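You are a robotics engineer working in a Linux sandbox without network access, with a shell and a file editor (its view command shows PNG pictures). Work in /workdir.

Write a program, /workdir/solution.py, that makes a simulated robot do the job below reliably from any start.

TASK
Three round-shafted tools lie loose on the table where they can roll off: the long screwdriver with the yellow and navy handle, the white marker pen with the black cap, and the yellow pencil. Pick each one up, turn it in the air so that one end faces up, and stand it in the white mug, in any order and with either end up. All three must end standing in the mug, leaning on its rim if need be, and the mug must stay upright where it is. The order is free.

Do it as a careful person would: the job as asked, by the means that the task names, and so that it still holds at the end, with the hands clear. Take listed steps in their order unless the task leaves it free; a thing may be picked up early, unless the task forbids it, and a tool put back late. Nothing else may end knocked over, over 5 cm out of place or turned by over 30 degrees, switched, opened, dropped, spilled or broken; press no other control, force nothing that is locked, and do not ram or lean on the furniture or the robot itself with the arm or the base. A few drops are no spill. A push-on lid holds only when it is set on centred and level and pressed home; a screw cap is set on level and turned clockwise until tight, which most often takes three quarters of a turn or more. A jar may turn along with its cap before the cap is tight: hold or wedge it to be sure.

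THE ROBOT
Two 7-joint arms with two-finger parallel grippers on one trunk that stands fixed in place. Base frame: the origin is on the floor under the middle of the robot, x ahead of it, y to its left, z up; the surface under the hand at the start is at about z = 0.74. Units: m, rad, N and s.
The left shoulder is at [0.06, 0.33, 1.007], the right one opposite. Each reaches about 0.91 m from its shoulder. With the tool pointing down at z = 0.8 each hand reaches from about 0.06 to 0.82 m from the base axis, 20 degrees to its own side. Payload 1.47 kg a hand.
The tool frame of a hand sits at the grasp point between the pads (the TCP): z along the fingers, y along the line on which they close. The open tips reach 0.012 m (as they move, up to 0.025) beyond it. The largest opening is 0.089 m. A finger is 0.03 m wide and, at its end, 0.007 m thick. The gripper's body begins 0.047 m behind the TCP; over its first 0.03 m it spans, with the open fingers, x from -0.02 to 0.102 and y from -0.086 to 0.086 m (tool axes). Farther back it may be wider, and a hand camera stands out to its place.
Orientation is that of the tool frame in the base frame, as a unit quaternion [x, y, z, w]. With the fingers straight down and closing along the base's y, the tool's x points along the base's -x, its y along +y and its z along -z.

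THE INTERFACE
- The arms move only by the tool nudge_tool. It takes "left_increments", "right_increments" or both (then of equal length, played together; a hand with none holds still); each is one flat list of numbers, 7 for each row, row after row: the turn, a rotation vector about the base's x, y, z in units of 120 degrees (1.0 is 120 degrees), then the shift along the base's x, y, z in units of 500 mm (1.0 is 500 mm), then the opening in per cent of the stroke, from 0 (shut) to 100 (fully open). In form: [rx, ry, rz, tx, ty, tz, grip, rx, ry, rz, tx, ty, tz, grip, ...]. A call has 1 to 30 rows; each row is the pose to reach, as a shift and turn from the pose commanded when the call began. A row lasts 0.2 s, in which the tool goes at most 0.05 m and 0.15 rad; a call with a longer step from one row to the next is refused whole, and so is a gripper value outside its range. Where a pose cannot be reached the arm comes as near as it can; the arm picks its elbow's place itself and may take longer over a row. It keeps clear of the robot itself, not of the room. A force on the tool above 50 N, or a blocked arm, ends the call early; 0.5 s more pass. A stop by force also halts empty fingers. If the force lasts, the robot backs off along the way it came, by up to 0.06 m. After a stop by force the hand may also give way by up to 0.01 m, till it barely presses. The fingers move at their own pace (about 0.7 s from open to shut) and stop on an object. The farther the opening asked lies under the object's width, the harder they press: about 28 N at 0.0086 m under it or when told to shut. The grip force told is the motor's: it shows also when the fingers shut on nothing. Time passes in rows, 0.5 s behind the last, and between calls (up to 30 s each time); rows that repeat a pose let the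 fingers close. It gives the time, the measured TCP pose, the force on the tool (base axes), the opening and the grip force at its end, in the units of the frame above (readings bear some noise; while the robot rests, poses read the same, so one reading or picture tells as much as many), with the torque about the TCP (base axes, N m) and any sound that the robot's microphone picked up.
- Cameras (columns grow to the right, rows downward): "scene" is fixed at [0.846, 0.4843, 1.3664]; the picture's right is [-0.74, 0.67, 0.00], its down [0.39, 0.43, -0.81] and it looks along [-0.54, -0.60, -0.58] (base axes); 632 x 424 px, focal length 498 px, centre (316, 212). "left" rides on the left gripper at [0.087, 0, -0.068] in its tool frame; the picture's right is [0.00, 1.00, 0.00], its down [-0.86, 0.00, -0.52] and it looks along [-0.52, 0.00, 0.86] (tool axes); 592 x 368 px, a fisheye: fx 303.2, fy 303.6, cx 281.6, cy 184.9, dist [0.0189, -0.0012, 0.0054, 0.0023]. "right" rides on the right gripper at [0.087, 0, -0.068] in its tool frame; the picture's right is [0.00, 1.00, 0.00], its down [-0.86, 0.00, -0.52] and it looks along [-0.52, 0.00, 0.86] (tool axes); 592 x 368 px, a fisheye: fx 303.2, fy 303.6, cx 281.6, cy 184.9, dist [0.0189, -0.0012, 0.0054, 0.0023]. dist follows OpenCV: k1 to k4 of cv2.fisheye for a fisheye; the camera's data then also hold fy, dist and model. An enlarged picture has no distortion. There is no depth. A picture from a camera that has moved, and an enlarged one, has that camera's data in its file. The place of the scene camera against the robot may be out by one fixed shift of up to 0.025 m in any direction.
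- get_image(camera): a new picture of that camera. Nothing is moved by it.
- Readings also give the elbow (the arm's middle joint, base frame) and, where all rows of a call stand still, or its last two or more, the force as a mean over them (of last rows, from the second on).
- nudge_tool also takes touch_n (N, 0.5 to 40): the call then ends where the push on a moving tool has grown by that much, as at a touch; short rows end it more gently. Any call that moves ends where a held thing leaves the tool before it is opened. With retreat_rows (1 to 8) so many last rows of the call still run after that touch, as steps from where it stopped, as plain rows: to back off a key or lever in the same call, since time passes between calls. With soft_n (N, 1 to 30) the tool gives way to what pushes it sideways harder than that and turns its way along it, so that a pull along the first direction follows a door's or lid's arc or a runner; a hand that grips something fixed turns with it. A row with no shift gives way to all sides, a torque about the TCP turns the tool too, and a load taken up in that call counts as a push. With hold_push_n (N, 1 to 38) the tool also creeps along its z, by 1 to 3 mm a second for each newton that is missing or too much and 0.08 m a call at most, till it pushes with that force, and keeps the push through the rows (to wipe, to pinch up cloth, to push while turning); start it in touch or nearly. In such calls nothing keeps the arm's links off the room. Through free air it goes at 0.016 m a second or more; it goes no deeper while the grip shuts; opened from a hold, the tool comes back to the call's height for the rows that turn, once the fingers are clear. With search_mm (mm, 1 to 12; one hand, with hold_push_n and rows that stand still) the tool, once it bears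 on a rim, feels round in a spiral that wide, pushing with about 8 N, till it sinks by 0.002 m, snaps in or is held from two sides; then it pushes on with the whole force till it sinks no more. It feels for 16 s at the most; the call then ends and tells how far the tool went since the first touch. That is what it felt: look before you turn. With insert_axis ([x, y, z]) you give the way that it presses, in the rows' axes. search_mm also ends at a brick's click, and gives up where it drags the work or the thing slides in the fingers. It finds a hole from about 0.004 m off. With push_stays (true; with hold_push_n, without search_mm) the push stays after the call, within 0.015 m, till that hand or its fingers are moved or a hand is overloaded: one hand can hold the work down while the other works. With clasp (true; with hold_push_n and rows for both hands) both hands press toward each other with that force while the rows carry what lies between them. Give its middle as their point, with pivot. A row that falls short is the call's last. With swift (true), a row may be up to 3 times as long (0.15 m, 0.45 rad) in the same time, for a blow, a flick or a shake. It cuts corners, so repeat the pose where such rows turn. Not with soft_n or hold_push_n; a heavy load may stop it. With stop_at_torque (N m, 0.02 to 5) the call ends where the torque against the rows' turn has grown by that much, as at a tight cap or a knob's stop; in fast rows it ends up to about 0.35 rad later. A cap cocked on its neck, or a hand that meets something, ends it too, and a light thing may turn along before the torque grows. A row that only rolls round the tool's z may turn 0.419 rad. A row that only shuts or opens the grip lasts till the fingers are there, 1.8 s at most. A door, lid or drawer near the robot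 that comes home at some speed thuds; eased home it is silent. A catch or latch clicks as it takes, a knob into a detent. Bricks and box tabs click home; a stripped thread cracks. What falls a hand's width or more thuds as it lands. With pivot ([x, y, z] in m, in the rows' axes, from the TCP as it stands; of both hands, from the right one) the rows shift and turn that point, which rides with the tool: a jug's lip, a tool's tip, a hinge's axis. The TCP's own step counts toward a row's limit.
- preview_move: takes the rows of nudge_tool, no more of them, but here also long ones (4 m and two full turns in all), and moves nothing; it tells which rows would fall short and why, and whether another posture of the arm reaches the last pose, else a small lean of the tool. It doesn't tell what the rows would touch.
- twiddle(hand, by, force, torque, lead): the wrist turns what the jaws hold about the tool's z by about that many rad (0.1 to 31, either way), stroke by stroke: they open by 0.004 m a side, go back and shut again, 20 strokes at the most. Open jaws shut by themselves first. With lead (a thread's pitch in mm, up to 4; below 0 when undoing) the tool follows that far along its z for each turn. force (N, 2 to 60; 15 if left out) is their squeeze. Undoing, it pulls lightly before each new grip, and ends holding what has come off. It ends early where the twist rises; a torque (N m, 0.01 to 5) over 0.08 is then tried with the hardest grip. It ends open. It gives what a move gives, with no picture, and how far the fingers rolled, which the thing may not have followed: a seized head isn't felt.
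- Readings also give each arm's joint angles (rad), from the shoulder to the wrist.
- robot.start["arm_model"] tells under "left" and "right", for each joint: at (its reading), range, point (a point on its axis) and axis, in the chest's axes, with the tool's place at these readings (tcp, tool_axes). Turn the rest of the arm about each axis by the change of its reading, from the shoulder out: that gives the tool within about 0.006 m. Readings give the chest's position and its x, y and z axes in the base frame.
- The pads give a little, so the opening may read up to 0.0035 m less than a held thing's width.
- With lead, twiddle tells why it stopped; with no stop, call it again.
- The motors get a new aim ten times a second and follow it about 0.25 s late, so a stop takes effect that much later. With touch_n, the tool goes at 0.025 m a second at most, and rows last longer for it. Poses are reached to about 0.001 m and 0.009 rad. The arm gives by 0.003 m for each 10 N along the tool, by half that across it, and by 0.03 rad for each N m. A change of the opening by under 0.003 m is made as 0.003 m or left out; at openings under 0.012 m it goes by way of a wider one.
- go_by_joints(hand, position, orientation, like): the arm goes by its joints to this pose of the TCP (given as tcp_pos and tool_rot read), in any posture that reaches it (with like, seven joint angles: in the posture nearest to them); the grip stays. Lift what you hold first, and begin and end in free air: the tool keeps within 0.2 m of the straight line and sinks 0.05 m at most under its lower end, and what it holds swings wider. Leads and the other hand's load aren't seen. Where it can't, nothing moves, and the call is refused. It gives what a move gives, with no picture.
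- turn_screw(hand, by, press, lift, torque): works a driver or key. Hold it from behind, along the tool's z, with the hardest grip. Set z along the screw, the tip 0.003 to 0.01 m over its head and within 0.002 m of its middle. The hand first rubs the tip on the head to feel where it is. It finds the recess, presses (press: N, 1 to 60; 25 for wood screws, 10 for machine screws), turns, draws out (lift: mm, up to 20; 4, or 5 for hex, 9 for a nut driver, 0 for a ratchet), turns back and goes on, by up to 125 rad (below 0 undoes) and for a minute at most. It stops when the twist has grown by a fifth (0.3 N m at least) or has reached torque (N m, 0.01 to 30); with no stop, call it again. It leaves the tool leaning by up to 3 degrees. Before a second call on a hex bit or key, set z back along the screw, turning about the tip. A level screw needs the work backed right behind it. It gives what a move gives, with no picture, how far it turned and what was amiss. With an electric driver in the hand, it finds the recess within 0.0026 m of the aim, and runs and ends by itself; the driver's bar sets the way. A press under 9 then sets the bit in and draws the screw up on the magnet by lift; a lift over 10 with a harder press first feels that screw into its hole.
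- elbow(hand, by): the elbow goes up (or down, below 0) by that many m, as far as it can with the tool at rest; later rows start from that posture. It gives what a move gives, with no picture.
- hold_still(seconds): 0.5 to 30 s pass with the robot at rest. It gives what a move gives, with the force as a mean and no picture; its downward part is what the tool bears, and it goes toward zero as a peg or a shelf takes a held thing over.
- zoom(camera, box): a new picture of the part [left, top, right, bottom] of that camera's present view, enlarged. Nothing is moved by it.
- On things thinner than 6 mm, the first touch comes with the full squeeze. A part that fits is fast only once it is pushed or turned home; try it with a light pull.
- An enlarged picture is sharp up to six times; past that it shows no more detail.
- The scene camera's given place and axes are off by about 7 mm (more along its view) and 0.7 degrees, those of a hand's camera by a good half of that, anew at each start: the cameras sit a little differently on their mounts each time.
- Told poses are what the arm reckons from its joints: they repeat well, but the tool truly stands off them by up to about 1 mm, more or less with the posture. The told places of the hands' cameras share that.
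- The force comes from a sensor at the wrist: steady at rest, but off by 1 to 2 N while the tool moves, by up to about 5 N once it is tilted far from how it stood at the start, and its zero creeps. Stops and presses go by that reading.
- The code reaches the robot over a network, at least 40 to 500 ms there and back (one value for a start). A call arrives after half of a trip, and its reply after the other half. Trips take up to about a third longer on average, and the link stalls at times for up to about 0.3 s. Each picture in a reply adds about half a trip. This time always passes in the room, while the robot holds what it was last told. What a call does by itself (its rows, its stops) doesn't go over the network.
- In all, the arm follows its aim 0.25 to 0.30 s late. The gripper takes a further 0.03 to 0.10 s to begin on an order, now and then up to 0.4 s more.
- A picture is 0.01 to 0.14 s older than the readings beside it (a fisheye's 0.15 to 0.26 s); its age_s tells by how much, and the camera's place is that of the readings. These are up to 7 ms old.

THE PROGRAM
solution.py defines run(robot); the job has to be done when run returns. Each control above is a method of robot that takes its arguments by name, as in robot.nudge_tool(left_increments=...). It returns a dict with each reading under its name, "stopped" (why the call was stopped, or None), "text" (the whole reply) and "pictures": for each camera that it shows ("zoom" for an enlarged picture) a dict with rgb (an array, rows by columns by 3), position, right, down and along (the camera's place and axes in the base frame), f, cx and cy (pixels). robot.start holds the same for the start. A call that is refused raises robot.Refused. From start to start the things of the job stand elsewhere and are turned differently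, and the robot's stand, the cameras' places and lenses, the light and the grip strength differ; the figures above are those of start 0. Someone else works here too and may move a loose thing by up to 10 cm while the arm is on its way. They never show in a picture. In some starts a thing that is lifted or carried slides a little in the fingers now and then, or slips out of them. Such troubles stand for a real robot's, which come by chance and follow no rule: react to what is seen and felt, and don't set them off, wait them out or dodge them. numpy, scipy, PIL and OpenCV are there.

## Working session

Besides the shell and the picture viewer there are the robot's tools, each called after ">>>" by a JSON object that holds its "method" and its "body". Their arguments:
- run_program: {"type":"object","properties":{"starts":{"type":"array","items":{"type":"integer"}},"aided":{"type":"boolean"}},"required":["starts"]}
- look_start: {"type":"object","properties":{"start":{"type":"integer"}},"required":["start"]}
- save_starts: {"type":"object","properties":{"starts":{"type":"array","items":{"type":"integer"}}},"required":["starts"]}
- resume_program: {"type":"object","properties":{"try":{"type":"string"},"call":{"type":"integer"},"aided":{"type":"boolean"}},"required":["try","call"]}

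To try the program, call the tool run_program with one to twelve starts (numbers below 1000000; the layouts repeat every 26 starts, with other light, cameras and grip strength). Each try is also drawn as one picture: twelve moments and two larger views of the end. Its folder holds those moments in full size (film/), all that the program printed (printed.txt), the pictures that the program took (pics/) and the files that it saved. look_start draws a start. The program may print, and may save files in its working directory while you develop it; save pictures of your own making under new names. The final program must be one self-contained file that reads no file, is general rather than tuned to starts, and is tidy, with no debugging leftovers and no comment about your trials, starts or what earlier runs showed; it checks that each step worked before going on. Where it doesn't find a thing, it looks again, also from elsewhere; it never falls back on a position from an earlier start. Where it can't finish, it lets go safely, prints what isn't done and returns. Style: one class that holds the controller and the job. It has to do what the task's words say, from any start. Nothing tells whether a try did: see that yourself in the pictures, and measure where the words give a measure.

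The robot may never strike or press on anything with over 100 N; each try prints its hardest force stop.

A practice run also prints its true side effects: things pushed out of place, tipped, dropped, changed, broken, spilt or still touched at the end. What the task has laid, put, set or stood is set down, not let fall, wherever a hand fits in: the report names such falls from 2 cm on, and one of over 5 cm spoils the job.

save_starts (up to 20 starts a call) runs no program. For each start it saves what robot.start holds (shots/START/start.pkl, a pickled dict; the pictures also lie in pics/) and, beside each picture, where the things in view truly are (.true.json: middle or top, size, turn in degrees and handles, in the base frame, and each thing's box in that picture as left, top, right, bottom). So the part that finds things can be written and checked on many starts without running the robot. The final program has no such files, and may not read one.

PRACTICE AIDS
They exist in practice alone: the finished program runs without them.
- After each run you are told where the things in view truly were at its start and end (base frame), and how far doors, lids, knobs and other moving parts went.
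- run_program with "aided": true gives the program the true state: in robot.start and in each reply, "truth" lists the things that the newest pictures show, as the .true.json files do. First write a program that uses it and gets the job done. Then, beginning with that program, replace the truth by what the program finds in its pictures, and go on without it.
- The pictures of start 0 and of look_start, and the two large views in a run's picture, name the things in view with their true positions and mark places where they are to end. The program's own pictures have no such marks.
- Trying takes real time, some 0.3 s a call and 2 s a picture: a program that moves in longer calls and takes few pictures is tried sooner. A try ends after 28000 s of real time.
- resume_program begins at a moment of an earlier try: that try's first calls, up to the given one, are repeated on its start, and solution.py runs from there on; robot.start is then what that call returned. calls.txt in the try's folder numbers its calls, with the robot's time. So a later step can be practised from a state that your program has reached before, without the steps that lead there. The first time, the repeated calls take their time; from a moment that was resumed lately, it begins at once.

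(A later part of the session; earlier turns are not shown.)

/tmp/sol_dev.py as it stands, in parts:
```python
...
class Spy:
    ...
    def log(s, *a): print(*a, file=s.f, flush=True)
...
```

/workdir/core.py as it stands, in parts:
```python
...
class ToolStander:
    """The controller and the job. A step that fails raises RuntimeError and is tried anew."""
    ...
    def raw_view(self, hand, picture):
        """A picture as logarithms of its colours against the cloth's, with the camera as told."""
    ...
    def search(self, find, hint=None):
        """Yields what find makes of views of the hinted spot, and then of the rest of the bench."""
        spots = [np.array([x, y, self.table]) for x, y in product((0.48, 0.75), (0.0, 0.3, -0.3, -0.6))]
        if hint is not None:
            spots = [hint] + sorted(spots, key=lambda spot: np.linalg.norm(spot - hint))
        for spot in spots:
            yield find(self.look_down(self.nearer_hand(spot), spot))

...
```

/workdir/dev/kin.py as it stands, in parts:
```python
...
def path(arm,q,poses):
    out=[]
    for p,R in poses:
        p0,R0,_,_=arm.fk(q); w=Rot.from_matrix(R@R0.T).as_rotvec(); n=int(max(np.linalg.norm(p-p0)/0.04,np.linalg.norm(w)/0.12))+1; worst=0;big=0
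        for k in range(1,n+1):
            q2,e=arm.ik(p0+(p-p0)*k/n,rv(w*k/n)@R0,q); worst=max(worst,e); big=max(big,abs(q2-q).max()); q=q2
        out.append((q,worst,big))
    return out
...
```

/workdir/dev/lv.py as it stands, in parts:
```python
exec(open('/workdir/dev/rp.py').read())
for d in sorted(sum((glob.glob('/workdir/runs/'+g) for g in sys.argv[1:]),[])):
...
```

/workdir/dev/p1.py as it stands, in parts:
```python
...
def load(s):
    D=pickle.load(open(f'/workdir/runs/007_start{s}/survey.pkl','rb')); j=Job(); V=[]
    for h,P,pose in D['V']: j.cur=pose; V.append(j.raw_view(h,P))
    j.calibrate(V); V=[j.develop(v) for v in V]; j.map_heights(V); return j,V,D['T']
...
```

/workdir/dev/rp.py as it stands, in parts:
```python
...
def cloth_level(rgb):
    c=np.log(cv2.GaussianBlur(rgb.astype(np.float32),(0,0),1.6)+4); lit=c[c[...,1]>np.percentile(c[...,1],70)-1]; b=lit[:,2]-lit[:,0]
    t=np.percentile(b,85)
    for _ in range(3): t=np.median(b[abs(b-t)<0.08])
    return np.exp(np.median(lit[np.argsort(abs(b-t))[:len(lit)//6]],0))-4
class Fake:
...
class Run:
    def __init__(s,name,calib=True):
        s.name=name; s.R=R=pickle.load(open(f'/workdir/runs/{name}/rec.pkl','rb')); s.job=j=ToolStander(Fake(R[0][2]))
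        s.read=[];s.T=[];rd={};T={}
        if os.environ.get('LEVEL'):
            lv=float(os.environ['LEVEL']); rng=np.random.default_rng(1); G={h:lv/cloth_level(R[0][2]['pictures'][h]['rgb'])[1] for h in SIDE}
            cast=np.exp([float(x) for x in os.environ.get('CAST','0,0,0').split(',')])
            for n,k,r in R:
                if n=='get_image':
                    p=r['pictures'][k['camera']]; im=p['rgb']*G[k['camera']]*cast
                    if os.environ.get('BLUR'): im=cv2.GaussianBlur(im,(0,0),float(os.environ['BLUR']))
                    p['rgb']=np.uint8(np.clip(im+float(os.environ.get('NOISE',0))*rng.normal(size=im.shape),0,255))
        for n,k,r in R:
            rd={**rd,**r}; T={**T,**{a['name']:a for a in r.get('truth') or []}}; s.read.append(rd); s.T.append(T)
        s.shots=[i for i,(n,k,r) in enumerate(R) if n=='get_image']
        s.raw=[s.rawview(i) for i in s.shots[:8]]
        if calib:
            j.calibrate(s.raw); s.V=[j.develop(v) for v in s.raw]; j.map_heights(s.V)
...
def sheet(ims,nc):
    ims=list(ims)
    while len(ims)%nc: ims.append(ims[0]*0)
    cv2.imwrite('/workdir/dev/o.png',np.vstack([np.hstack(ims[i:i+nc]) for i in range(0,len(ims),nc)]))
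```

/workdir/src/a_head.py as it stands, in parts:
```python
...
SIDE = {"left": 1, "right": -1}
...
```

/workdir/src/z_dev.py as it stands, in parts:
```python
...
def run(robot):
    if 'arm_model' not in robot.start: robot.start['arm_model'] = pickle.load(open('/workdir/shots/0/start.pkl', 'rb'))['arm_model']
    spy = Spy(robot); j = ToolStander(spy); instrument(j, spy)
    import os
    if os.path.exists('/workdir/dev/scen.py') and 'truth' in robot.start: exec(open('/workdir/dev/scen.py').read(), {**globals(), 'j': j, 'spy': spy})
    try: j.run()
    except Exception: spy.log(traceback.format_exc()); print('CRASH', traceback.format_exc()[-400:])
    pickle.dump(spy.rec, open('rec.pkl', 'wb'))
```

```bash
cd /workdir && cat > dev/scan.py <<'E'
exec(open('/workdir/dev/rp.py').read())
rows=[]; ims={}
for d in glob.glob('/workdir/shots/*'):
    st=pickle.load(open(d+'/start.pkl','rb')); j=ToolStander(Fake(st)); s=int(os.path.basename(d))
    for h in SIDE:
        rgb=st['pictures'][h]['rgb']; v=j.raw_view(h,st['pictures'][h])
        c=(np.log(cv2.GaussianBlur(rgb.astype(np.float32),(0,0),0.6)+4)-v.colours)[0,0]
        g=rgb[...,1].astype(np.float32); m=cv2.erode(v.bare,np.ones((9,9)))>0
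        noise=np.std((g-cv2.GaussianBlur(g,(0,0),2))[m])/(np.exp(c[1])-4) if m.any() else 9
        e=lambda s_:np.percentile(cv2.morphologyEx(cv2.GaussianBlur(g,(0,0),s_),cv2.MORPH_GRADIENT,np.ones((3,3))),99.5)
        rows.append((s,h=='right',np.exp(c[1])-4,c[2]-c[0],c[1]-(c[0]+c[2])/2,noise*100,e(0.6)/e(3),v.bare.mean(),(rgb[...,0]>250).mean())); ims[s,h=='right']=rgb
A=np.array(rows,float); picks=[]
for k,n in enumerate(['level','blue','green','noise%','sharp','bare','sat'],2):
    o=np.argsort(A[:,k]); f=lambda I:' '.join(f"{int(A[i,0])}{'lr'[int(A[i,1])]}:{A[i,k]:.2f}" for i in I)
    print(n,f'med {np.median(A[:,k]):.2f} | low',f(o[:6]),'| high',f(o[-6:])); picks+=[o[0],o[-1]]
picks=list(dict.fromkeys(picks))[:12]; L=[]
for i in picks:
    im=cv2.resize(np.ascontiguousarray(ims[int(A[i,0]),bool(A[i,1])][:,:,::-1]),None,fx=0.65,fy=0.65,interpolation=cv2.INTER_AREA); cv2.putText(im,f"{int(A[i,0])}{'lr'[int(A[i,1])]}",(5,20),0,0.7,(0,255,255),2); L.append(im)
sheet(L,4)
E
python3 dev/scan.py
```

```text
level med 126.51 | low 31l:84.07 1004l:87.29 281l:87.93 294l:88.15 37r:88.26 294r:91.77 | high 250l:164.83 200r:167.03 252l:169.91 252r:170.20 276l:170.80 222l:181.37
blue med 0.21 | low 224l:-0.02 285r:0.02 293l:0.04 1005l:0.05 1018l:0.08 271r:0.08 | high 282r:0.36 28r:0.36 1006r:0.36 5l:0.37 296l:0.37 272l:0.45
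green med -0.03 | low 21r:-0.08 223r:-0.08 1005r:-0.07 233l:-0.07 224l:-0.07 1006l:-0.07 | high 16l:-0.01 273r:-0.01 4r:-0.00 4l:-0.00 268l:-0.00 286l:-0.00
noise% med 1.13 | low 200r:0.65 263r:0.65 263l:0.66 213r:0.71 15r:0.71 248r:0.71 | high 216r:2.17 271r:2.22 1013l:2.24 37r:2.25 216l:2.34 280l:2.45
sharp med 2.39 | low 298r:1.99 289r:1.99 213l:2.01 1004r:2.01 231l:2.01 260r:2.02 | high 212r:2.69 0l:2.70 1006l:2.70 235l:2.73 204l:2.76 214l:2.84
bare med 0.38 | low 38l:0.28 243l:0.28 220l:0.28 1011l:0.29 298l:0.29 295l:0.29 | high 294r:0.63 7r:0.63 206r:0.63 216r:0.63 268r:0.65 242r:0.66
sat med 0.00 | low 243l:0.00 243r:0.00 1019r:0.00 33l:0.00 233l:0.00 233r:0.00 | high 250l:0.04 276l:0.11 235l:0.17 293l:0.19 252l:0.21 222l:0.26
```

View /workdir/dev/o.png

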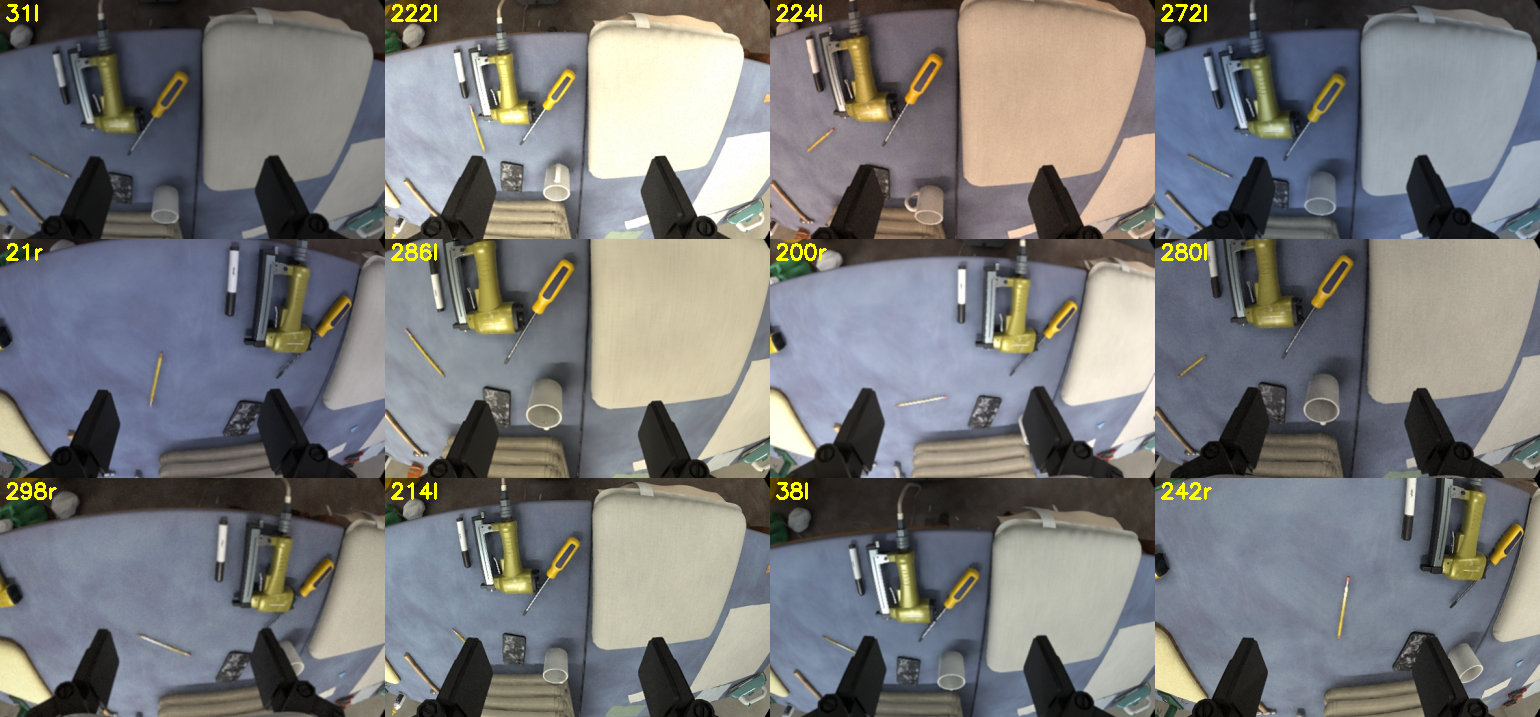

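>>> {"method": "run_program", "body": {"starts": [222,224,272,200,298,280,252,293,116], "aided": false}}

```text
start 222: the program ran to its end; ended at 400 s after 138 calls; force stops 0; side effects: none; picture: runs/028_start222/film.png
truly, at the start (base frame, m): marker pen middle [0.41, -0.115, 0.749], turned 0.0 degrees; mug middle [0.737, 0.134, 0.787], turned 175.0 degrees; pencil middle [0.588, -0.106, 0.744], turned 2.0 degrees; navy-striped screwdriver middle [0.523, 0.1, 0.755], turned -34.0 degrees; olive air stapler magazine slide middle [0.415, -0.06, 0.762], slid to 0.0 (shut 0.0, open 0.11); olive air stapler trigger middle [0.47, -0.02, 0.762], turned to -0.0 degrees (shut 0.0, open 14.0); olive air stapler hose coupler middle [0.315, 0.016, 0.762], turned -89.0 degrees; olive air stapler middle [0.441, 0.0, 0.762], turned -89.0 degrees
truly, at the end (base frame, m): marker pen middle [0.745, 0.15, 0.815], turned -10.0 degrees; mug middle [0.737, 0.134, 0.787], turned 175.0 degrees; pencil middle [0.75, 0.11, 0.82], turned 120.0 degrees; navy-striped screwdriver middle [0.768, 0.128, 0.879], turned -162.0 degrees; linen cover middle [0.522, 0.45, 0.779], its own corners [[0.291, 0.657, 0.751], [0.313, 0.22, 0.75], [0.747, 0.25, 0.742], [0.725, 0.672, 0.742]], 82% lying open; spare seat pad middle [0.522, 0.45, 0.747], turned -87.0 degrees; yellow air stapler middle [0.433, -0.769, 0.762], turned -82.0 degrees; yellow air stapler trigger middle [0.464, -0.786, 0.762], turned to -0.0 degrees (shut 0.0, open 14.0); backing strip middle [0.28, 0.415, 0.715], its own corners [[0.251, 0.601, 0.679], [0.296, 0.228, 0.67], [0.305, 0.229, 0.751], [0.285, 0.603, 0.751]], 44% lying open; yellow air stapler hose coupler middle [0.306, -0.768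, 0.762], turned -82.0 degrees; yellow air stapler magazine slide middle [0.414, -0.832, 0.762], slid to 0.0 (shut 0.0, open 0.11)
truly, parts that move: olive air stapler magazine slide slides from 0 (shut) to 110 (open) mm: 0 at the start, 0 to 0 on the way, 0 at the end; olive air stapler trigger turns from 0 (shut) to 14 (open) degrees: -0 at the start, -0 to -0 on the way, -0 at the end; yellow air stapler trigger turns from 0 (shut) to 14 (open) degrees: -0 at the start, -0 to -0 on the way, -0 at the end; yellow air stapler magazine slide slides from 0 (shut) to 110 (open) mm: 0 at the start, 0 to 0 on the way, 0 at the end
A step failed: the fingers met something beside the pencil.

start 224: the program ran to its end; ended at 340 s after 123 calls; force stops 0; side effects: none; picture: runs/028_start224/film.png
truly, at the start (base frame, m): marker pen middle [0.41, -0.115, 0.749], turned 0.0 degrees; mug middle [0.821, 0.119, 0.787], turned -113.0 degrees; pencil middle [0.635, -0.19, 0.744], turned -58.0 degrees; navy-striped screwdriver middle [0.523, 0.1, 0.755], turned -34.0 degrees; olive air stapler middle [0.441, 0.0, 0.762], turned -89.0 degrees; olive air stapler hose coupler middle [0.315, 0.016, 0.762], turned -89.0 degrees; olive air stapler trigger middle [0.47, -0.02, 0.762], turned to -0.0 degrees (shut 0.0, open 14.0); olive air stapler magazine slide middle [0.415, -0.06, 0.762], slid to 0.0 (shut 0.0, open 0.11); linen cover middle [0.522, 0.45, 0.779], its own corners [[0.291, 0.657, 0.751], [0.313, 0.22, 0.75], [0.747, 0.25, 0.742], [0.725, 0.672, 0.742]], 82% lying open; linen tie middle [0.273, 0.333, 0.696], its own corners [[0.268, 0.347, 0.619], [0.271, 0.315, 0.62], [0.3, 0.319, 0.763], [0.299, 0.352, 0.762]], 28% lying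 open; backing strip middle [0.28, 0.415, 0.715], its own corners [[0.251, 0.601, 0.679], [0.296, 0.228, 0.67], [0.305, 0.229, 0.751], [0.285, 0.603, 0.751]], 44% lying open
truly, at the end (base frame, m): marker pen middle [0.82, 0.149, 0.815], turned -7.0 degrees; mug middle [0.821, 0.119, 0.787], turned -113.0 degrees; pencil middle [0.808, 0.147, 0.82], turned -67.0 degrees; navy-striped screwdriver middle [0.842, 0.132, 0.879], turned -70.0 degrees; linen cover middle [0.522, 0.45, 0.779], its own corners [[0.291, 0.657, 0.751], [0.313, 0.22, 0.75], [0.747, 0.25, 0.742], [0.725, 0.672, 0.742]], 82% lying open; spare seat pad middle [0.522, 0.45, 0.747], turned -87.0 degrees; yellow air stapler middle [0.433, -0.769, 0.762], turned -82.0 degrees; yellow air stapler trigger middle [0.464, -0.786, 0.762], turned to -0.0 degrees (shut 0.0, open 14.0); backing strip middle [0.28, 0.415, 0.715], its own corners [[0.251, 0.601, 0.679], [0.296, 0.228, 0.67], [0.305, 0.229, 0.751], [0.285, 0.603, 0.751]], 44% lying open; yellow air stapler hose coupler middle [0.306, -0.768, 0.762], turned -82.0 degrees; yellow air stapler magazine slide middle [0.414, -0.832, 0.762], slid to 0.0 (shut 0.0, open 0.11)
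truly, parts that move: olive air stapler trigger turns from 0 (shut) to 14 (open) degrees: -0 at the start, -0 to -0 on the way, -0 at the end; olive air stapler magazine slide slides from 0 (shut) to 110 (open) mm: 0 at the start, 0 to 0 on the way, 0 at the end; yellow air stapler trigger turns from 0 (shut) to 14 (open) degrees: -0 at the start, -0 to -0 on the way, -0 at the end; yellow air stapler magazine slide slides from 0 (shut) to 110 (open) mm: 0 at the start, 0 to 0 on the way, 0 at the end

start 272: the program ran to its end; ended at 359 s after 124 calls; force stops 0; side effects: none; picture: runs/028_start272/film.png
truly, at the start (base frame, m): marker pen middle [0.46, -0.115, 0.749], turned 0.0 degrees; mug middle [0.788, 0.12, 0.787], turned 0.0 degrees; pencil middle [0.734, -0.246, 0.744], turned -119.0 degrees; navy-striped screwdriver middle [0.573, 0.1, 0.755], turned -34.0 degrees; olive air stapler magazine slide middle [0.465, -0.06, 0.762], slid to 0.0 (shut 0.0, open 0.11); olive air stapler hose coupler middle [0.365, 0.016, 0.762], turned -89.0 degrees; olive air stapler middle [0.491, 0.0, 0.762], turned -89.0 degrees; olive air stapler trigger middle [0.52, -0.02, 0.762], turned to -0.0 degrees (shut 0.0, open 14.0); linen tie middle [0.323, 0.333, 0.696], its own corners [[0.318, 0.347, 0.619], [0.321, 0.315, 0.62], [0.35, 0.319, 0.763], [0.349, 0.352, 0.762]], 28% lying open; linen cover middle [0.572, 0.45, 0.779], its own corners [[0.341, 0.657, 0.751], [0.363, 0.22, 0.75], [0.797, 0.25, 0.742], [0.775, 0.672, 0.742]], 82% lying open; backing strip middle [0.33, 0.415, 0.715], its own corners [[0.301, 0.601, 0.679], [0.346, 0.228, 0.67], [0.355, 0.229, 0.751], [0.335, 0.603, 0.751]], 44% lying open; spare seat pad middle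 [0.572, 0.45, 0.747], turned -87.0 degrees
truly, at the end (base frame, m): marker pen middle [0.763, 0.136, 0.815], turned -27.0 degrees; mug middle [0.788, 0.12, 0.787], turned 0.0 degrees; pencil middle [0.771, 0.094, 0.822], turned 138.0 degrees; navy-striped screwdriver middle [0.783, 0.115, 0.879], turned 21.0 degrees; linen cover middle [0.572, 0.45, 0.779], its own corners [[0.341, 0.657, 0.751], [0.363, 0.22, 0.75], [0.797, 0.25, 0.742], [0.775, 0.672, 0.742]], 82% lying open; spare seat pad middle [0.572, 0.45, 0.747], turned -87.0 degrees; yellow air stapler middle [0.483, -0.769, 0.762], turned -82.0 degrees; yellow air stapler trigger middle [0.514, -0.786, 0.762], turned to -0.0 degrees (shut 0.0, open 14.0); backing strip middle [0.33, 0.415, 0.715], its own corners [[0.301, 0.601, 0.679], [0.346, 0.228, 0.67], [0.355, 0.229, 0.751], [0.335, 0.603, 0.751]], 44% lying open; yellow air stapler hose coupler middle [0.356, -0.768, 0.762], turned -82.0 degrees; yellow air stapler magazine slide middle [0.464, -0.832, 0.762], slid to 0.0 (shut 0.0, open 0.11); linen tie middle [0.323, 0.333, 0.696], its own corners [[0.318, 0.347, 0.619], [0.321, 0.315, 0.62], [0.35, 0.319, 0.763], [0.349, 0.352, 0.762]], 28% lying open
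truly, parts that move: olive air stapler magazine slide slides from 0 (shut) to 110 (open) mm: 0 at the start, 0 to 0 on the way, 0 at the end; olive air stapler trigger turns from 0 (shut) to 14 (open) degrees: -0 at the start, -0 to -0 on the way, -0 at the end; yellow air stapler trigger turns from 0 (shut) to 14 (open) degrees: -0 at the start, -0 to -0 on the way, -0 at the end; yellow air stapler magazine slide slides from 0 (shut) to 110 (open) mm: 0 at the start, 0 to 0 on the way, 0 at the end

start 200: the program ran to its end; ended at 441 s after 165 calls; force stops 0; side effects: none; picture: runs/028_start200/film.png
truly, at the start (base frame, m): marker pen middle [0.36, -0.165, 0.749], turned 0.0 degrees; mug middle [0.788, 0.101, 0.787], turned 68.0 degrees; pencil middle [0.685, -0.288, 0.744], turned -76.0 degrees; navy-striped screwdriver middle [0.473, 0.05, 0.755], turned -34.0 degrees; olive air stapler magazine slide middle [0.365, -0.11, 0.762], slid to 0.0 (shut 0.0, open 0.11); olive air stapler middle [0.391, -0.05, 0.762], turned -89.0 degrees; olive air stapler trigger middle [0.42, -0.07, 0.762], turned to -0.0 degrees (shut 0.0, open 14.0); olive air stapler hose coupler middle [0.265, -0.034, 0.762], turned -89.0 degrees
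truly, at the end (base frame, m): marker pen middle [0.776, 0.1, 0.815], turned 24.0 degrees; mug middle [0.788, 0.101, 0.787], turned 68.0 degrees; pencil middle [0.765, 0.101, 0.82], turned -82.0 degrees; navy-striped screwdriver middle [0.793, 0.078, 0.879], turned 41.0 degrees; linen cover middle [0.472, 0.4, 0.779], its own corners [[0.241, 0.607, 0.751], [0.263, 0.17, 0.75], [0.697, 0.2, 0.742], [0.675, 0.622, 0.742]], 82% lying open; spare seat pad middle [0.472, 0.4, 0.747], turned -87.0 degrees; yellow air stapler middle [0.383, -0.819, 0.762], turned -82.0 degrees; yellow air stapler trigger middle [0.414, -0.836, 0.762], turned to -0.0 degrees (shut 0.0, open 14.0)
truly, parts that move: olive air stapler magazine slide slides from 0 (shut) to 110 (open) mm: 0 at the start, 0 to 0 on the way, 0 at the end; olive air stapler trigger turns from 0 (shut) to 14 (open) degrees: -0 at the start, -0 to -0 on the way, -0 at the end; yellow air stapler trigger turns from 0 (shut) to 14 (open) degrees: -0 at the start, -0 to -0 on the way, -0 at the end
A step failed: the pencil slipped out of the fingers.
A step failed: the pencil slipped out of the fingers.
A step failed: the pencil slipped out of the fingers.

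start 298: the program ran to its end; ended at 316 s after 123 calls; force stops 0; side effects: none; picture: runs/028_start298/film.png
truly, at the start (base frame, m): marker pen middle [0.46, -0.115, 0.749], turned 0.0 degrees; mug middle [0.788, 0.12, 0.787], turned 0.0 degrees; pencil middle [0.734, -0.246, 0.744], turned -119.0 degrees; navy-striped screwdriver middle [0.573, 0.1, 0.755], turned -34.0 degrees; olive air stapler magazine slide middle [0.465, -0.06, 0.762], slid to 0.0 (shut 0.0, open 0.11); olive air stapler trigger middle [0.52, -0.02, 0.762], turned to -0.0 degrees (shut 0.0, open 14.0); olive air stapler hose coupler middle [0.365, 0.016, 0.762], turned -89.0 degrees; olive air stapler middle [0.491, 0.0, 0.762], turned -89.0 degrees
truly, at the end (base frame, m): marker pen middle [0.761, 0.136, 0.814], turned -14.0 degrees; mug middle [0.788, 0.12, 0.787], turned 0.0 degrees; pencil middle [0.748, 0.111, 0.821], turned -21.0 degrees; navy-striped screwdriver middle [0.784, 0.118, 0.879], turned 20.0 degrees; linen cover middle [0.572, 0.45, 0.779], its own corners [[0.341, 0.657, 0.751], [0.363, 0.22, 0.75], [0.797, 0.25, 0.742], [0.775, 0.672, 0.742]], 82% lying open; spare seat pad middle [0.572, 0.45, 0.747], turned -87.0 degrees; yellow air stapler middle [0.483, -0.769, 0.762], turned -82.0 degrees; yellow air stapler trigger middle [0.514, -0.786, 0.762], turned to -0.0 degrees (shut 0.0, open 14.0); backing strip middle [0.33, 0.415, 0.715], its own corners [[0.301, 0.601, 0.679], [0.346, 0.228, 0.67], [0.355, 0.229, 0.751], [0.335, 0.603, 0.751]], 44% lying open; yellow air stapler hose coupler middle [0.356, -0.768, 0.762], turned -82.0 degrees; yellow air stapler magazine slide middle [0.464, -0.832, 0.762], slid to 0.0 (shut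 0.0, open 0.11); linen tie middle [0.323, 0.333, 0.696], its own corners [[0.318, 0.347, 0.619], [0.321, 0.315, 0.62], [0.35, 0.319, 0.763], [0.349, 0.352, 0.762]], 28% lying open
truly, parts that move: olive air stapler magazine slide slides from 0 (shut) to 110 (open) mm: 0 at the start, 0 to 0 on the way, 0 at the end; olive air stapler trigger turns from 0 (shut) to 14 (open) degrees: -0 at the start, -0 to -0 on the way, -0 at the end; yellow air stapler trigger turns from 0 (shut) to 14 (open) degrees: -0 at the start, -0 to -0 on the way, -0 at the end; yellow air stapler magazine slide slides from 0 (shut) to 110 (open) mm: 0 at the start, 0 to 0 on the way, 0 at the end

start 280: the program ran to its end; ended at 327 s after 122 calls; force stops 0; side effects: none; picture: runs/028_start280/film.png
truly, at the start (base frame, m): marker pen middle [0.36, -0.115, 0.749], turned 0.0 degrees; mug middle [0.688, 0.12, 0.787], turned 0.0 degrees; pencil middle [0.62, -0.281, 0.744], turned 117.0 degrees; navy-striped screwdriver middle [0.473, 0.1, 0.755], turned -34.0 degrees; olive air stapler middle [0.391, 0.0, 0.762], turned -89.0 degrees; olive air stapler trigger middle [0.42, -0.02, 0.762], turned to -0.0 degrees (shut 0.0, open 14.0); olive air stapler magazine slide middle [0.365, -0.06, 0.762], slid to 0.0 (shut 0.0, open 0.11); olive air stapler hose coupler middle [0.265, 0.016, 0.762], turned -89.0 degrees; linen cover middle [0.472, 0.45, 0.779], its own corners [[0.241, 0.657, 0.751], [0.263, 0.22, 0.75], [0.697, 0.25, 0.742], [0.675, 0.672, 0.742]], 82% lying open
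truly, at the end (base frame, m): marker pen middle [0.663, 0.139, 0.814], turned -12.0 degrees; mug middle [0.688, 0.12, 0.787], turned 0.0 degrees; pencil middle [0.68, 0.097, 0.821], turned 158.0 degrees; navy-striped screwdriver middle [0.684, 0.116, 0.879], turned 13.0 degrees; linen cover middle [0.472, 0.45, 0.779], its own corners [[0.241, 0.657, 0.751], [0.263, 0.22, 0.75], [0.697, 0.25, 0.742], [0.675, 0.672, 0.742]], 82% lying open; spare seat pad middle [0.472, 0.45, 0.747], turned -87.0 degrees; yellow air stapler middle [0.383, -0.769, 0.762], turned -82.0 degrees; yellow air stapler trigger middle [0.414, -0.786, 0.762], turned to -0.0 degrees (shut 0.0, open 14.0)
truly, parts that move: olive air stapler trigger turns from 0 (shut) to 14 (open) degrees: -0 at the start, -0 to -0 on the way, -0 at the end; olive air stapler magazine slide slides from 0 (shut) to 110 (open) mm: 0 at the start, 0 to 0 on the way, 0 at the end; yellow air stapler trigger turns from 0 (shut) to 14 (open) degrees: -0 at the start, -0 to -0 on the way, -0 at the end

start 252: the program ran to its end; ended at 344 s after 135 calls; force stops 0; side effects: none; picture: runs/028_start252/film.png
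truly, at the start (base frame, m): marker pen middle [0.36, -0.165, 0.749], turned 0.0 degrees; mug middle [0.788, 0.101, 0.787], turned 68.0 degrees; pencil middle [0.685, -0.288, 0.744], turned -76.0 degrees; navy-striped screwdriver middle [0.473, 0.05, 0.755], turned -34.0 degrees; olive air stapler magazine slide middle [0.365, -0.11, 0.762], slid to 0.0 (shut 0.0, open 0.11); olive air stapler trigger middle [0.42, -0.07, 0.762], turned to -0.0 degrees (shut 0.0, open 14.0); olive air stapler middle [0.391, -0.05, 0.762], turned -89.0 degrees; olive air stapler hose coupler middle [0.265, -0.034, 0.762], turned -89.0 degrees
truly, at the end (base frame, m): marker pen middle [0.775, 0.1, 0.814], turned -19.0 degrees; mug middle [0.788, 0.101, 0.787], turned 68.0 degrees; pencil middle [0.755, 0.066, 0.833], turned 38.0 degrees; navy-striped screwdriver middle [0.794, 0.079, 0.879], turned 61.0 degrees; linen cover middle [0.472, 0.4, 0.779], its own corners [[0.241, 0.607, 0.751], [0.263, 0.17, 0.75], [0.697, 0.2, 0.742], [0.675, 0.622, 0.742]], 82% lying open; spare seat pad middle [0.472, 0.4, 0.747], turned -87.0 degrees; yellow air stapler middle [0.383, -0.819, 0.762], turned -82.0 degrees
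truly, parts that move: olive air stapler magazine slide slides from 0 (shut) to 110 (open) mm: 0 at the start, 0 to 0 on the way, 0 at the end; olive air stapler trigger turns from 0 (shut) to 14 (open) degrees: -0 at the start, -0 to -0 on the way, -0 at the end; yellow air stapler trigger turns from 0 (shut) to 14 (open) degrees: -0 at the start, -0 to -0 on the way, -0 at the end
A step failed: the marker pen slipped out of the fingers.

start 293: the program ran to its end; ended at 320 s after 111 calls; force stops 0; side effects: none; picture: runs/028_start293/film.png
truly, at the start (base frame, m): marker pen middle [0.36, -0.115, 0.749], turned 0.0 degrees; mug middle [0.783, 0.153, 0.787], turned 90.0 degrees; pencil middle [0.564, -0.111, 0.744], turned -88.0 degrees; navy-striped screwdriver middle [0.473, 0.1, 0.755], turned -34.0 degrees; olive air stapler middle [0.391, 0.0, 0.762], turned -89.0 degrees; olive air stapler trigger middle [0.42, -0.02, 0.762], turned to -0.0 degrees (shut 0.0, open 14.0); olive air stapler magazine slide middle [0.365, -0.06, 0.762], slid to 0.0 (shut 0.0, open 0.11); olive air stapler hose coupler middle [0.265, 0.016, 0.762], turned -89.0 degrees; linen cover middle [0.472, 0.45, 0.779], its own corners [[0.241, 0.657, 0.751], [0.263, 0.22, 0.75], [0.697, 0.25, 0.742], [0.675, 0.672, 0.742]], 82% lying open; linen tie middle [0.223, 0.333, 0.696], its own corners [[0.218, 0.347, 0.619], [0.221, 0.315, 0.62], [0.25, 0.319, 0.763], [0.249, 0.352, 0.762]], 28% lying open
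truly, at the end (base frame, m): marker pen middle [0.772, 0.153, 0.814], turned -9.0 degrees; mug middle [0.783, 0.153, 0.787], turned 90.0 degrees; pencil middle [0.787, 0.11, 0.822], turned 145.0 degrees; navy-striped screwdriver middle [0.795, 0.131, 0.879], turned 60.0 degrees; linen cover middle [0.472, 0.45, 0.779], its own corners [[0.241, 0.657, 0.751], [0.263, 0.22, 0.75], [0.697, 0.25, 0.742], [0.675, 0.672, 0.742]], 82% lying open; spare seat pad middle [0.472, 0.45, 0.747], turned -87.0 degrees; yellow air stapler middle [0.383, -0.769, 0.762], turned -82.0 degrees; yellow air stapler trigger middle [0.414, -0.786, 0.762], turned to -0.0 degrees (shut 0.0, open 14.0)
truly, parts that move: olive air stapler trigger turns from 0 (shut) to 14 (open) degrees: -0 at the start, -0 to -0 on the way, -0 at the end; olive air stapler magazine slide slides from 0 (shut) to 110 (open) mm: 0 at the start, 0 to 0 on the way, 0 at the end; yellow air stapler trigger turns from 0 (shut) to 14 (open) degrees: -0 at the start, -0 to -0 on the way, -0 at the end

start 116: the program ran to its end; ended at 489 s after 165 calls; force stops 0; side effects: none; picture: runs/028_start116/film.png
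truly, at the start (base frame, m): marker pen middle [0.46, -0.115, 0.749], turned 0.0 degrees; mug middle [0.788, 0.12, 0.787], turned 0.0 degrees; pencil middle [0.734, -0.246, 0.744], turned -119.0 degrees; navy-striped screwdriver middle [0.573, 0.1, 0.755], turned -34.0 degrees; olive air stapler hose coupler middle [0.365, 0.016, 0.762], turned -89.0 degrees; olive air stapler middle [0.491, 0.0, 0.762], turned -89.0 degrees; olive air stapler magazine slide middle [0.465, -0.06, 0.762], slid to 0.0 (shut 0.0, open 0.11); olive air stapler trigger middle [0.52, -0.02, 0.762], turned to -0.0 degrees (shut 0.0, open 14.0); linen tie middle [0.323, 0.333, 0.696], its own corners [[0.318, 0.347, 0.619], [0.321, 0.315, 0.62], [0.35, 0.319, 0.763], [0.349, 0.352, 0.762]], 28% lying open
truly, at the end (base frame, m): marker pen middle [0.76, 0.135, 0.814], turned 62.0 degrees; mug middle [0.788, 0.12, 0.787], turned 0.0 degrees; pencil middle [0.765, 0.096, 0.821], turned 123.0 degrees; navy-striped screwdriver middle [0.782, 0.115, 0.879], turned 10.0 degrees; linen cover middle [0.572, 0.45, 0.779], its own corners [[0.341, 0.657, 0.751], [0.363, 0.22, 0.75], [0.797, 0.25, 0.742], [0.775, 0.672, 0.742]], 82% lying open; spare seat pad middle [0.572, 0.45, 0.747], turned -87.0 degrees; yellow air stapler middle [0.483, -0.769, 0.762], turned -82.0 degrees; yellow air stapler trigger middle [0.514, -0.786, 0.762], turned to -0.0 degrees (shut 0.0, open 14.0); backing strip middle [0.33, 0.415, 0.715], its own corners [[0.301, 0.602, 0.679], [0.346, 0.228, 0.67], [0.355, 0.229, 0.751], [0.335, 0.603, 0.751]], 44% lying open; yellow air stapler hose coupler middle [0.356, -0.768, 0.762], turned -82.0 degrees; yellow air stapler magazine slide middle [0.464, -0.832, 0.762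], slid to 0.0 (shut 0.0, open 0.11); linen tie middle [0.323, 0.333, 0.696], its own corners [[0.318, 0.347, 0.619], [0.321, 0.315, 0.62], [0.35, 0.319, 0.763], [0.349, 0.352, 0.762]], 28% lying open
truly, parts that move: olive air stapler magazine slide slides from 0 (shut) to 110 (open) mm: 0 at the start, 0 to 0 on the way, 0 at the end; olive air stapler trigger turns from 0 (shut) to 14 (open) degrees: -0 at the start, -0 to -0 on the way, -0 at the end; yellow air stapler trigger turns from 0 (shut) to 14 (open) degrees: -0 at the start, -0 to -0 on the way, -0 at the end; yellow air stapler magazine slide slides from 0 (shut) to 110 (open) mm: 0 at the start, 0 to 0 on the way, 0 at the end
A step failed: the marker pen slipped out of the fingers.
A step failed: the marker pen slipped out of the fingers.
A step failed: the marker pen slipped out of the fingers.
```

```bash
cd /workdir && python3 dev/sm.py '023*' | cut -c1-230; python3 dev/clr.py '023*'; python3 - <<'E'
exec(open('/workdir/dev/rp.py').read())
r=Run('021_start116',False); print([cloth_level(r.R[0][2]['pictures'][h]['rgb']) for h in SIDE])
import re
for d in sorted(glob.glob('/workdir/runs/023*')):
    L=open(d+'/log.txt').read(); o=d[-8:]
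    for k in ('find_mug','find_lying','refit_lying','measure_hold','find_standing: scr','find_standing: mar','find_standing: pen'):
        s=[float(x) for x in re.findall(r'^'+k+r'.*? s=([\d.]+)',L,re.M)]; o+=f' {k[-9:]}={min(s):.2f}'
    print(o)
E
```

```text
[array([36.3, 40.5, 48.1], dtype=float32), array([120.8, 130. , 146.3], dtype=float32)]
```

```bash
cd /workdir && python3 dev/sm.py '028*' | cut -c1-200; python3 dev/clr.py '028*'; python3 - <<'E'
import re,glob
for d in sorted(glob.glob('/workdir/runs/028*')):
    L=open(d+'/log.txt').read(); o=d[-8:]
    for k in ('find_mug','find_lying','refit_lying','measure_hold','find_standing: scr','find_standing: mar','find_standing: pen'):
        s=[float(x) for x in re.findall(r'^'+k+r'.*? s=([\d.]+)',L,re.M)]; o+=f' {k[-9:]}={min(s):.2f}'
    print(o)
E
grep -n -B12 -A28 '!!!' runs/028_start222/log.txt | grep -v -E "get_image|plan_path" | sed -e 's/q=\[[^]]*\]//' | cut -c1-170; grep -E "find_lying|calibrate|plan_spot" runs/028_start222/log.txt | cut -c1-170;  grep -B4 '!!!' runs/028_start116/log.txt | sed -e 's/q=\[[^]]*\]//' | cut -c1-130
```

```text
028_116 l:J3 0.7 J5 0.7 J4 0.7 J6 -1.22 J7 1.8 r:J3 1.2 J5 1.5 J4 1.0 J6 -1.29 J7 1.2 short=0 gbj=0 picks=SSMMMMpP ins=-0.2/6 path=-0.5 slide=s+1/+0.16 !!! follow the marker pen slipped out of the fin
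028_200 l:J3 0.7 J5 0.9 J4 1.1 J6 -1.13 J7 1.6 r:J3 1.6 J5 2.1 J4 1.4 J6 -1.29 J7 2.3 short=0 gbj=1 picks=SSMpPPPP ins=-0.0/6 path=-3.0 !!! follow the pencil slipped out of the fingers score 0.9417609
028_222 l:J3 2.0 J5 0.8 J4 1.0 J6 -1.07 J7 2.6 r:J3 1.7 J5 1.4 J4 1.6 J6 -1.31 J7 0.9 short=0 gbj=2 picks=SSMPPP ins=-0.0/6 path=-0.5 !!! pick the fingers met something beside the pencil score 0.81760
028_224 l:J3 1.3 J5 0.5 J4 1.1 J6 -1.09 J7 1.8 r:J3 1.4 J5 1.7 J4 1.3 J6 -1.27 J7 2.3 short=0 gbj=1 picks=SSMpP ins=-0.3/6 path=-1.1 slide=s+1/+0.27,m-0/+0.07
028_252 l:J3 1.2 J5 0.8 J4 1.0 J6 -1.07 J7 1.6 r:J3 1.2 J5 1.3 J4 1.5 J6 -1.31 J7 2.5 short=0 gbj=0 picks=SSMMpP ins=-0.1/6 path=-0.6 !!! follow the marker pen slipped out of the fingers score 0.43807
028_272 l:J3 1.2 J5 0.7 J4 0.8 J6 -0.99 J7 1.9 r:J3 1.4 J5 1.2 J4 1.0 J6 -1.36 J7 1.1 short=0 gbj=1 picks=SSMpP ins=-0.1/6 path=-0.6
028_280 l:J3 0.6 J5 0.4 J4 1.1 J6 -1.29 J7 1.1 r:J3 1.1 J5 1.1 J4 1.7 J6 -1.23 J7 1.4 short=0 gbj=0 picks=SSMpP ins=-0.3/6 path=-0.3
028_293 l:J3 0.9 J5 0.6 J4 1.1 J6 -1.03 J7 2.0 r:J3 1.4 J5 1.7 J4 1.5 J6 -1.06 J7 0.8 short=0 gbj=0 picks=SSMP ins=-0.0/6 path=-0.7
028_298 l:J3 1.1 J5 0.4 J4 0.9 J6 -1.02 J7 1.7 r:J3 1.2 J5 1.6 J4 1.0 J6 -1.33 J7 0.9 short=0 gbj=0 picks=SSMpP ins=-0.1/6 path=-0.7 slide=s+1/+0.08,m+0/+0.13,p+1/+0.09
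028_start116 | cush    50 @115 J7=-0.54 | stap    47 @115 J7=-0.54 | table    53 @115 J7=-0.54
028_start200 | cush    39 @155 J7=0.31 | stap   120 @155 J7=0.31 | table    87 @155 J7=0.31
028_start222 | cush    54 @72 J7=0.10 | stap   122 @128 J7=0.35 | table   105 @128 J7=0.35
028_start224 | cush    43 @114 J7=0.37 | stap   110 @113 J7=0.37 | table    87 @114 J7=0.37
028_start252 | cush    34 @46 J7=-0.29 | stap   121 @46 J7=-0.29 | table    92 @46 J7=-0.29
028_start272 | cush    38 @73 J7=0.01 | stap   108 @113 J7=0.26 | table    96 @73 J7=0.01
028_start280 | cush    25 @112 J7=-0.29 | stap    94 @112 J7=-0.29 | table    81 @112 J7=-0.29
028_start293 | cush    39 @101 J7=-0.12 | stap    95 @101 J7=-0.12 | table    97 @101 J7=-0.12
028_start298 | cush    67 @113 J7=0.28 | stap   110 @113 J7=0.28 | table   109 @113 J7=0.28
start116 find_mug=0.39 ind_lying=0.63 fit_lying=0.53 sure_hold=0.48 ding: scr=0.49 ding: mar=0.43 ding: pen=0.57
start200 find_mug=0.55 ind_lying=0.63 fit_lying=0.44 sure_hold=0.45 ding: scr=0.39 ding: mar=0.38 ding: pen=0.65
start222 find_mug=0.46 ind_lying=0.69 fit_lying=0.53 sure_hold=0.52 ding: scr=0.50 ding: mar=0.46 ding: pen=0.59
start224 find_mug=0.48 ind_lying=0.68 fit_lying=0.47 sure_hold=0.44 ding: scr=0.45 ding: mar=0.43 ding: pen=0.63
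start252 find_mug=0.51 ind_lying=0.65 fit_lying=0.44 sure_hold=0.52 ding: scr=0.45 ding: mar=0.37 ding: pen=0.62
start272 find_mug=0.37 ind_lying=0.72 fit_lying=0.45 sure_hold=0.50 ding: scr=0.45 ding: mar=0.43 ding: pen=0.57
start280 find_mug=0.36 ind_lying=0.71 fit_lying=0.55 sure_hold=0.46 ding: scr=0.50 ding: mar=0.43 ding: pen=0.60
start293 find_mug=0.51 ind_lying=0.69 fit_lying=0.46 sure_hold=0.43 ding: scr=0.46 ding: mar=0.46 ding: pen=0.58
start298 find_mug=0.38 ind_lying=0.64 fit_lying=0.51 sure_hold=0.44 ding: scr=0.45 ding: mar=0.38 ding: pen=0.62
125-find_standing: marker pen s=0.46 c=[0.7441 0.152  0.8128] yaw=-122.2 el=87.9 foot=[-8.4 21.3] (0.3s)
126-plan_grasp: left pencil stand=True [0.151  0.22   0.0255] cost=0.35 (0.0s)
127-> pick left pencil [0.151  0.22   0.0255]
129-  #81 nudge r n=28 t=224.4 p=[0.5486, -0.5079, 1.0388] F=[-0.1, -0.3, 0.1] w=0.0889    
130-  #82 go_by r n=0 t=227.7 p=[0.5486, -0.5081, 1.0385] F=[-0.5, -0.2, 0.1] w=0.0889    
131-  #83 nudge l n=30 t=234.7 p=[0.5333, -0.0577, 0.8745] F=[0.4, 0.2, 0.2] w=0.0889    
132-  #84 nudge l n=12 t=238.0 p=[0.5175, -0.1078, 0.8577] F=[0.6, 0.1, 0.0] w=0.0889    
134-refit_lying: pencil s=0.82 c=[ 0.5897 -0.1032  0.7426] yaw=-178.5 el=0.0 (0.0s)
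135-  #86 nudge l n=2 t=239.8 p=[0.5188, -0.1043, 0.8474] F=[0.4, 0.1, 0.0] w=0.0277    
136-  #87 nudge l n=15 t=243.6 p=[0.5189, -0.1052, 0.7866] F=[-0.1, 0.6, 1.9] w=0.0281  touch stopped in row 14 (left hand): the force on the tool changed by as much as w
137:!!! pick the fingers met something beside the pencil score 0.8176055741745845
138-  #88 nudge l n=3 t=245.3 p=[0.519, -0.1053, 0.7861] F=[-0.6, -1.8, 0.5] w=0.0479    
139-  #89 nudge l n=11 t=248.4 p=[0.5198, -0.1049, 0.8767] F=[0.5, 0.1, 0.1] w=0.0479    
140-> locate pencil
142-  #90 nudge l n=30 t=255.8 p=[0.523, 0.3197, 1.0246] F=[0.5, 0.0, 0.3] w=0.0889    
143-  #91 nudge l n=18 t=260.3 p=[0.5488, 0.5087, 1.0396] F=[0.3, 0.1, 0.2] w=0.0889    
144-  #92 go_by l n=0 t=262.9 p=[0.5484, 0.5086, 1.0395] F=[0.7, 0.1, 0.4] w=0.0889    
145-  #93 nudge r n=14 t=266.6 p=[0.5833, -0.216, 0.9419] F=[-0.2, -0.2, -0.2] w=0.0889    
147-  #95 nudge r n=9 t=269.9 p=[0.5053, -0.0326, 0.9421] F=[-0.2, -0.4, -0.2] w=0.0889    
149-find_lying: pencil s=0.88 c=[ 0.5867 -0.1061  0.7426] yaw=-178.2 el=0.0 (0.3s)
150-plan_grasp: left pencil stand=True [0.148  0.26   0.0261] cost=1.22 (0.0s)
151-plan_grasp: left pencil stand=False [0.084  3.1416 0.0222] cost=0.02 (0.0s)
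152-plan_grasp: right pencil stand=False [0.084  3.1416 0.0222] cost=0.01 (0.0s)
153-> pick left pencil [0.084  3.1416 0.0222]
154-  #97 nudge r n=21 t=276.0 p=[0.5483, -0.5082, 1.0395] F=[-0.2, -0.2, 0.0] w=0.0889    
155-  #98 nudge l n=27 t=282.3 p=[0.589, -0.1056, 0.854] F=[0.4, 0.0, 0.2] w=0.0889    
157-refit_lying: pencil s=0.85 c=[ 0.5875 -0.1053  0.7426] yaw=-178.1 el=0.0 (0.0s)
158-  #100 nudge l n=2 t=284.3 p=[0.5891, -0.1064, 0.8446] F=[0.4, -0.1, 0.4] w=0.0277    
159-  #101 nudge l n=15 t=288.2 p=[0.5894, -0.1046, 0.7718] F=[0.4, 0.0, 0.4] w=0.0277  touch  
160-  #102 nudge l n=10 t=290.7 p=[0.5893, -0.1045, 0.7656] F=[0.2, 0.2, 0.7] w=0.0277  touch stopped in row 8 (left hand): the force on the tool changed by as much as wa
161-  #103 nudge l n=3 t=292.6 p=[0.5894, -0.1044, 0.7656] F=[0.4, 0.1, 0.4] w=0.0076    
162-  #104 nudge l n=10 t=295.5 p=[0.5895, -0.1047, 0.8551] F=[0.4, 0.2, 0.2] w=0.0076    
163-> lay_down left
164-plan_spot: c=[ 0.5606 -0.1387  0.7426] yaw=-142.5 el=0.0 merit=-0.35 (0.7s)
165-  #105 nudge l n=13 t=299.7 p=[0.5626, -0.1376, 0.8549] F=[0.4, 0.1, 0.4] w=0.0076    
calibrate: table=0.7388 [array([-4.2,  1.5,  5. , -0.4, -7.1,  2.2]), array([ 1.1,  2.7, -0. ,  4. ,  3.2, -0.6])] (1.2s)
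find_lying: screwdriver s=0.69 c=[0.5231 0.1017 0.7538] yaw=-34.3 el=0.0 (1.8s)
find_lying: marker pen s=0.69 c=[ 0.4079 -0.1137  0.7478] yaw=-0.5 el=0.0 (2.4s)
find_lying: pencil s=0.79 c=[ 0.5884 -0.1056  0.7426] yaw=-178.4 el=0.0 (1.1s)
plan_spot: c=[0.5152 0.1397 0.7538] yaw=0.9 el=0.0 merit=-0.17 (0.7s)
find_lying: pencil s=0.88 c=[ 0.5867 -0.1061  0.7426] yaw=-178.2 el=0.0 (0.3s)
plan_spot: c=[ 0.5606 -0.1387  0.7426] yaw=-142.5 el=0.0 merit=-0.35 (0.7s)
  #60 nudge l n=15 t=174.5 p=[0.5132, -0.1152, 0.7747] F=[0.6, -0.2, 0.5] w=0.0368  touch  
  #61 nudge l n=9 t=177.3 p=[0.5143, -0.1156, 0.7678] F=[0.2, 0.3, 0.5] w=0.0368  touch stopped in row 9 (left hand): the force on
  #62 nudge l n=3 t=179.1 p=[0.5141, -0.1156, 0.7686] F=[0.5, -0.3, 2.1] w=0.02    
  #63 nudge l n=10 t=180.8 p=[0.5135, -0.1151, 0.8112] F=[0.3, -0.4, -0.2] w=0.0   stopped in row 5 (left hand): the held thing le
!!! follow the marker pen slipped out of the fingers score 0.5326399719892602
--
  #75 nudge l n=15 t=218.3 p=[0.5149, -0.1156, 0.7753] F=[0.7, 0.1, 0.3] w=0.0368  touch  
  #76 nudge l n=9 t=220.9 p=[0.5146, -0.1158, 0.7675] F=[0.0, 0.5, 1.0] w=0.0368  touch stopped in row 9 (left hand): the force on
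  #77 nudge l n=3 t=222.9 p=[0.514, -0.1159, 0.7683] F=[0.8, 0.0, 0.8] w=0.02    
  #78 nudge l n=10 t=225.2 p=[0.5144, -0.115, 0.8445] F=[0.2, 0.1, 0.2] w=0.0   stopped in row 8 (left hand): the held thing left 
!!! follow the marker pen slipped out of the fingers score 0.5512271218291414
--
  #88 nudge l n=15 t=258.6 p=[0.5262, -0.122, 0.7751] F=[0.8, -0.3, 0.7] w=0.0368  touch  
  #89 nudge l n=9 t=261.4 p=[0.5257, -0.1224, 0.7669] F=[0.2, -0.1, 0.6] w=0.0368  touch stopped in row 9 (left hand): the force o
  #90 nudge l n=3 t=263.3 p=[0.526, -0.1222, 0.7679] F=[0.2, 0.1, 0.5] w=0.0195    
  #91 nudge l n=10 t=265.5 p=[0.5263, -0.1222, 0.8292] F=[0.2, 0.0, 0.9] w=0.0   stopped in row 7 (left hand): the held thing left
!!! follow the marker pen slipped out of the fingers score 0.5663771421729434
```

```bash
cd /workdir && python3 - <<'E'
import re,glob,pickle,json,numpy as np
T={}
for d in glob.glob('shots/*'):
    s=int(d.split('/')[1])%26
    for f in glob.glob(d+'/pics/*.true.json'):
        J=json.load(open(f)); J=J if isinstance(J,list) else J.get('things',J)
        for a in J: T.setdefault(s,{})[a['name']]=a
worst=0;n=0
for d in sorted(glob.glob('runs/01[346]*')+glob.glob('runs/02[018]*')):
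    s=int(d.split('start')[1])%26; L=open(d+'/log.txt').read(); n+=1
    for name,tn in (('screwdriver','navy-striped screwdriver'),('marker pen','marker pen'),('pencil','pencil')):
        for k in ('find_lying','refit_lying'):
            m=re.search(r'^'+k+': '+name+r' s=([\d.]+) c=\[(.*?)\]',L,re.M)
            e=np.linalg.norm((np.array(m[2].split(),float)-T[s][tn]['centre'])[:2]); worst=max(worst,e)
            if e>0.005: print(d,k,name,round(e,4))
print(n,worst)
E
```

```text
runs/021_start116 refit_lying screwdriver 0.0103
runs/021_start129 refit_lying marker pen 0.0056
53 0.010294173109094215
```

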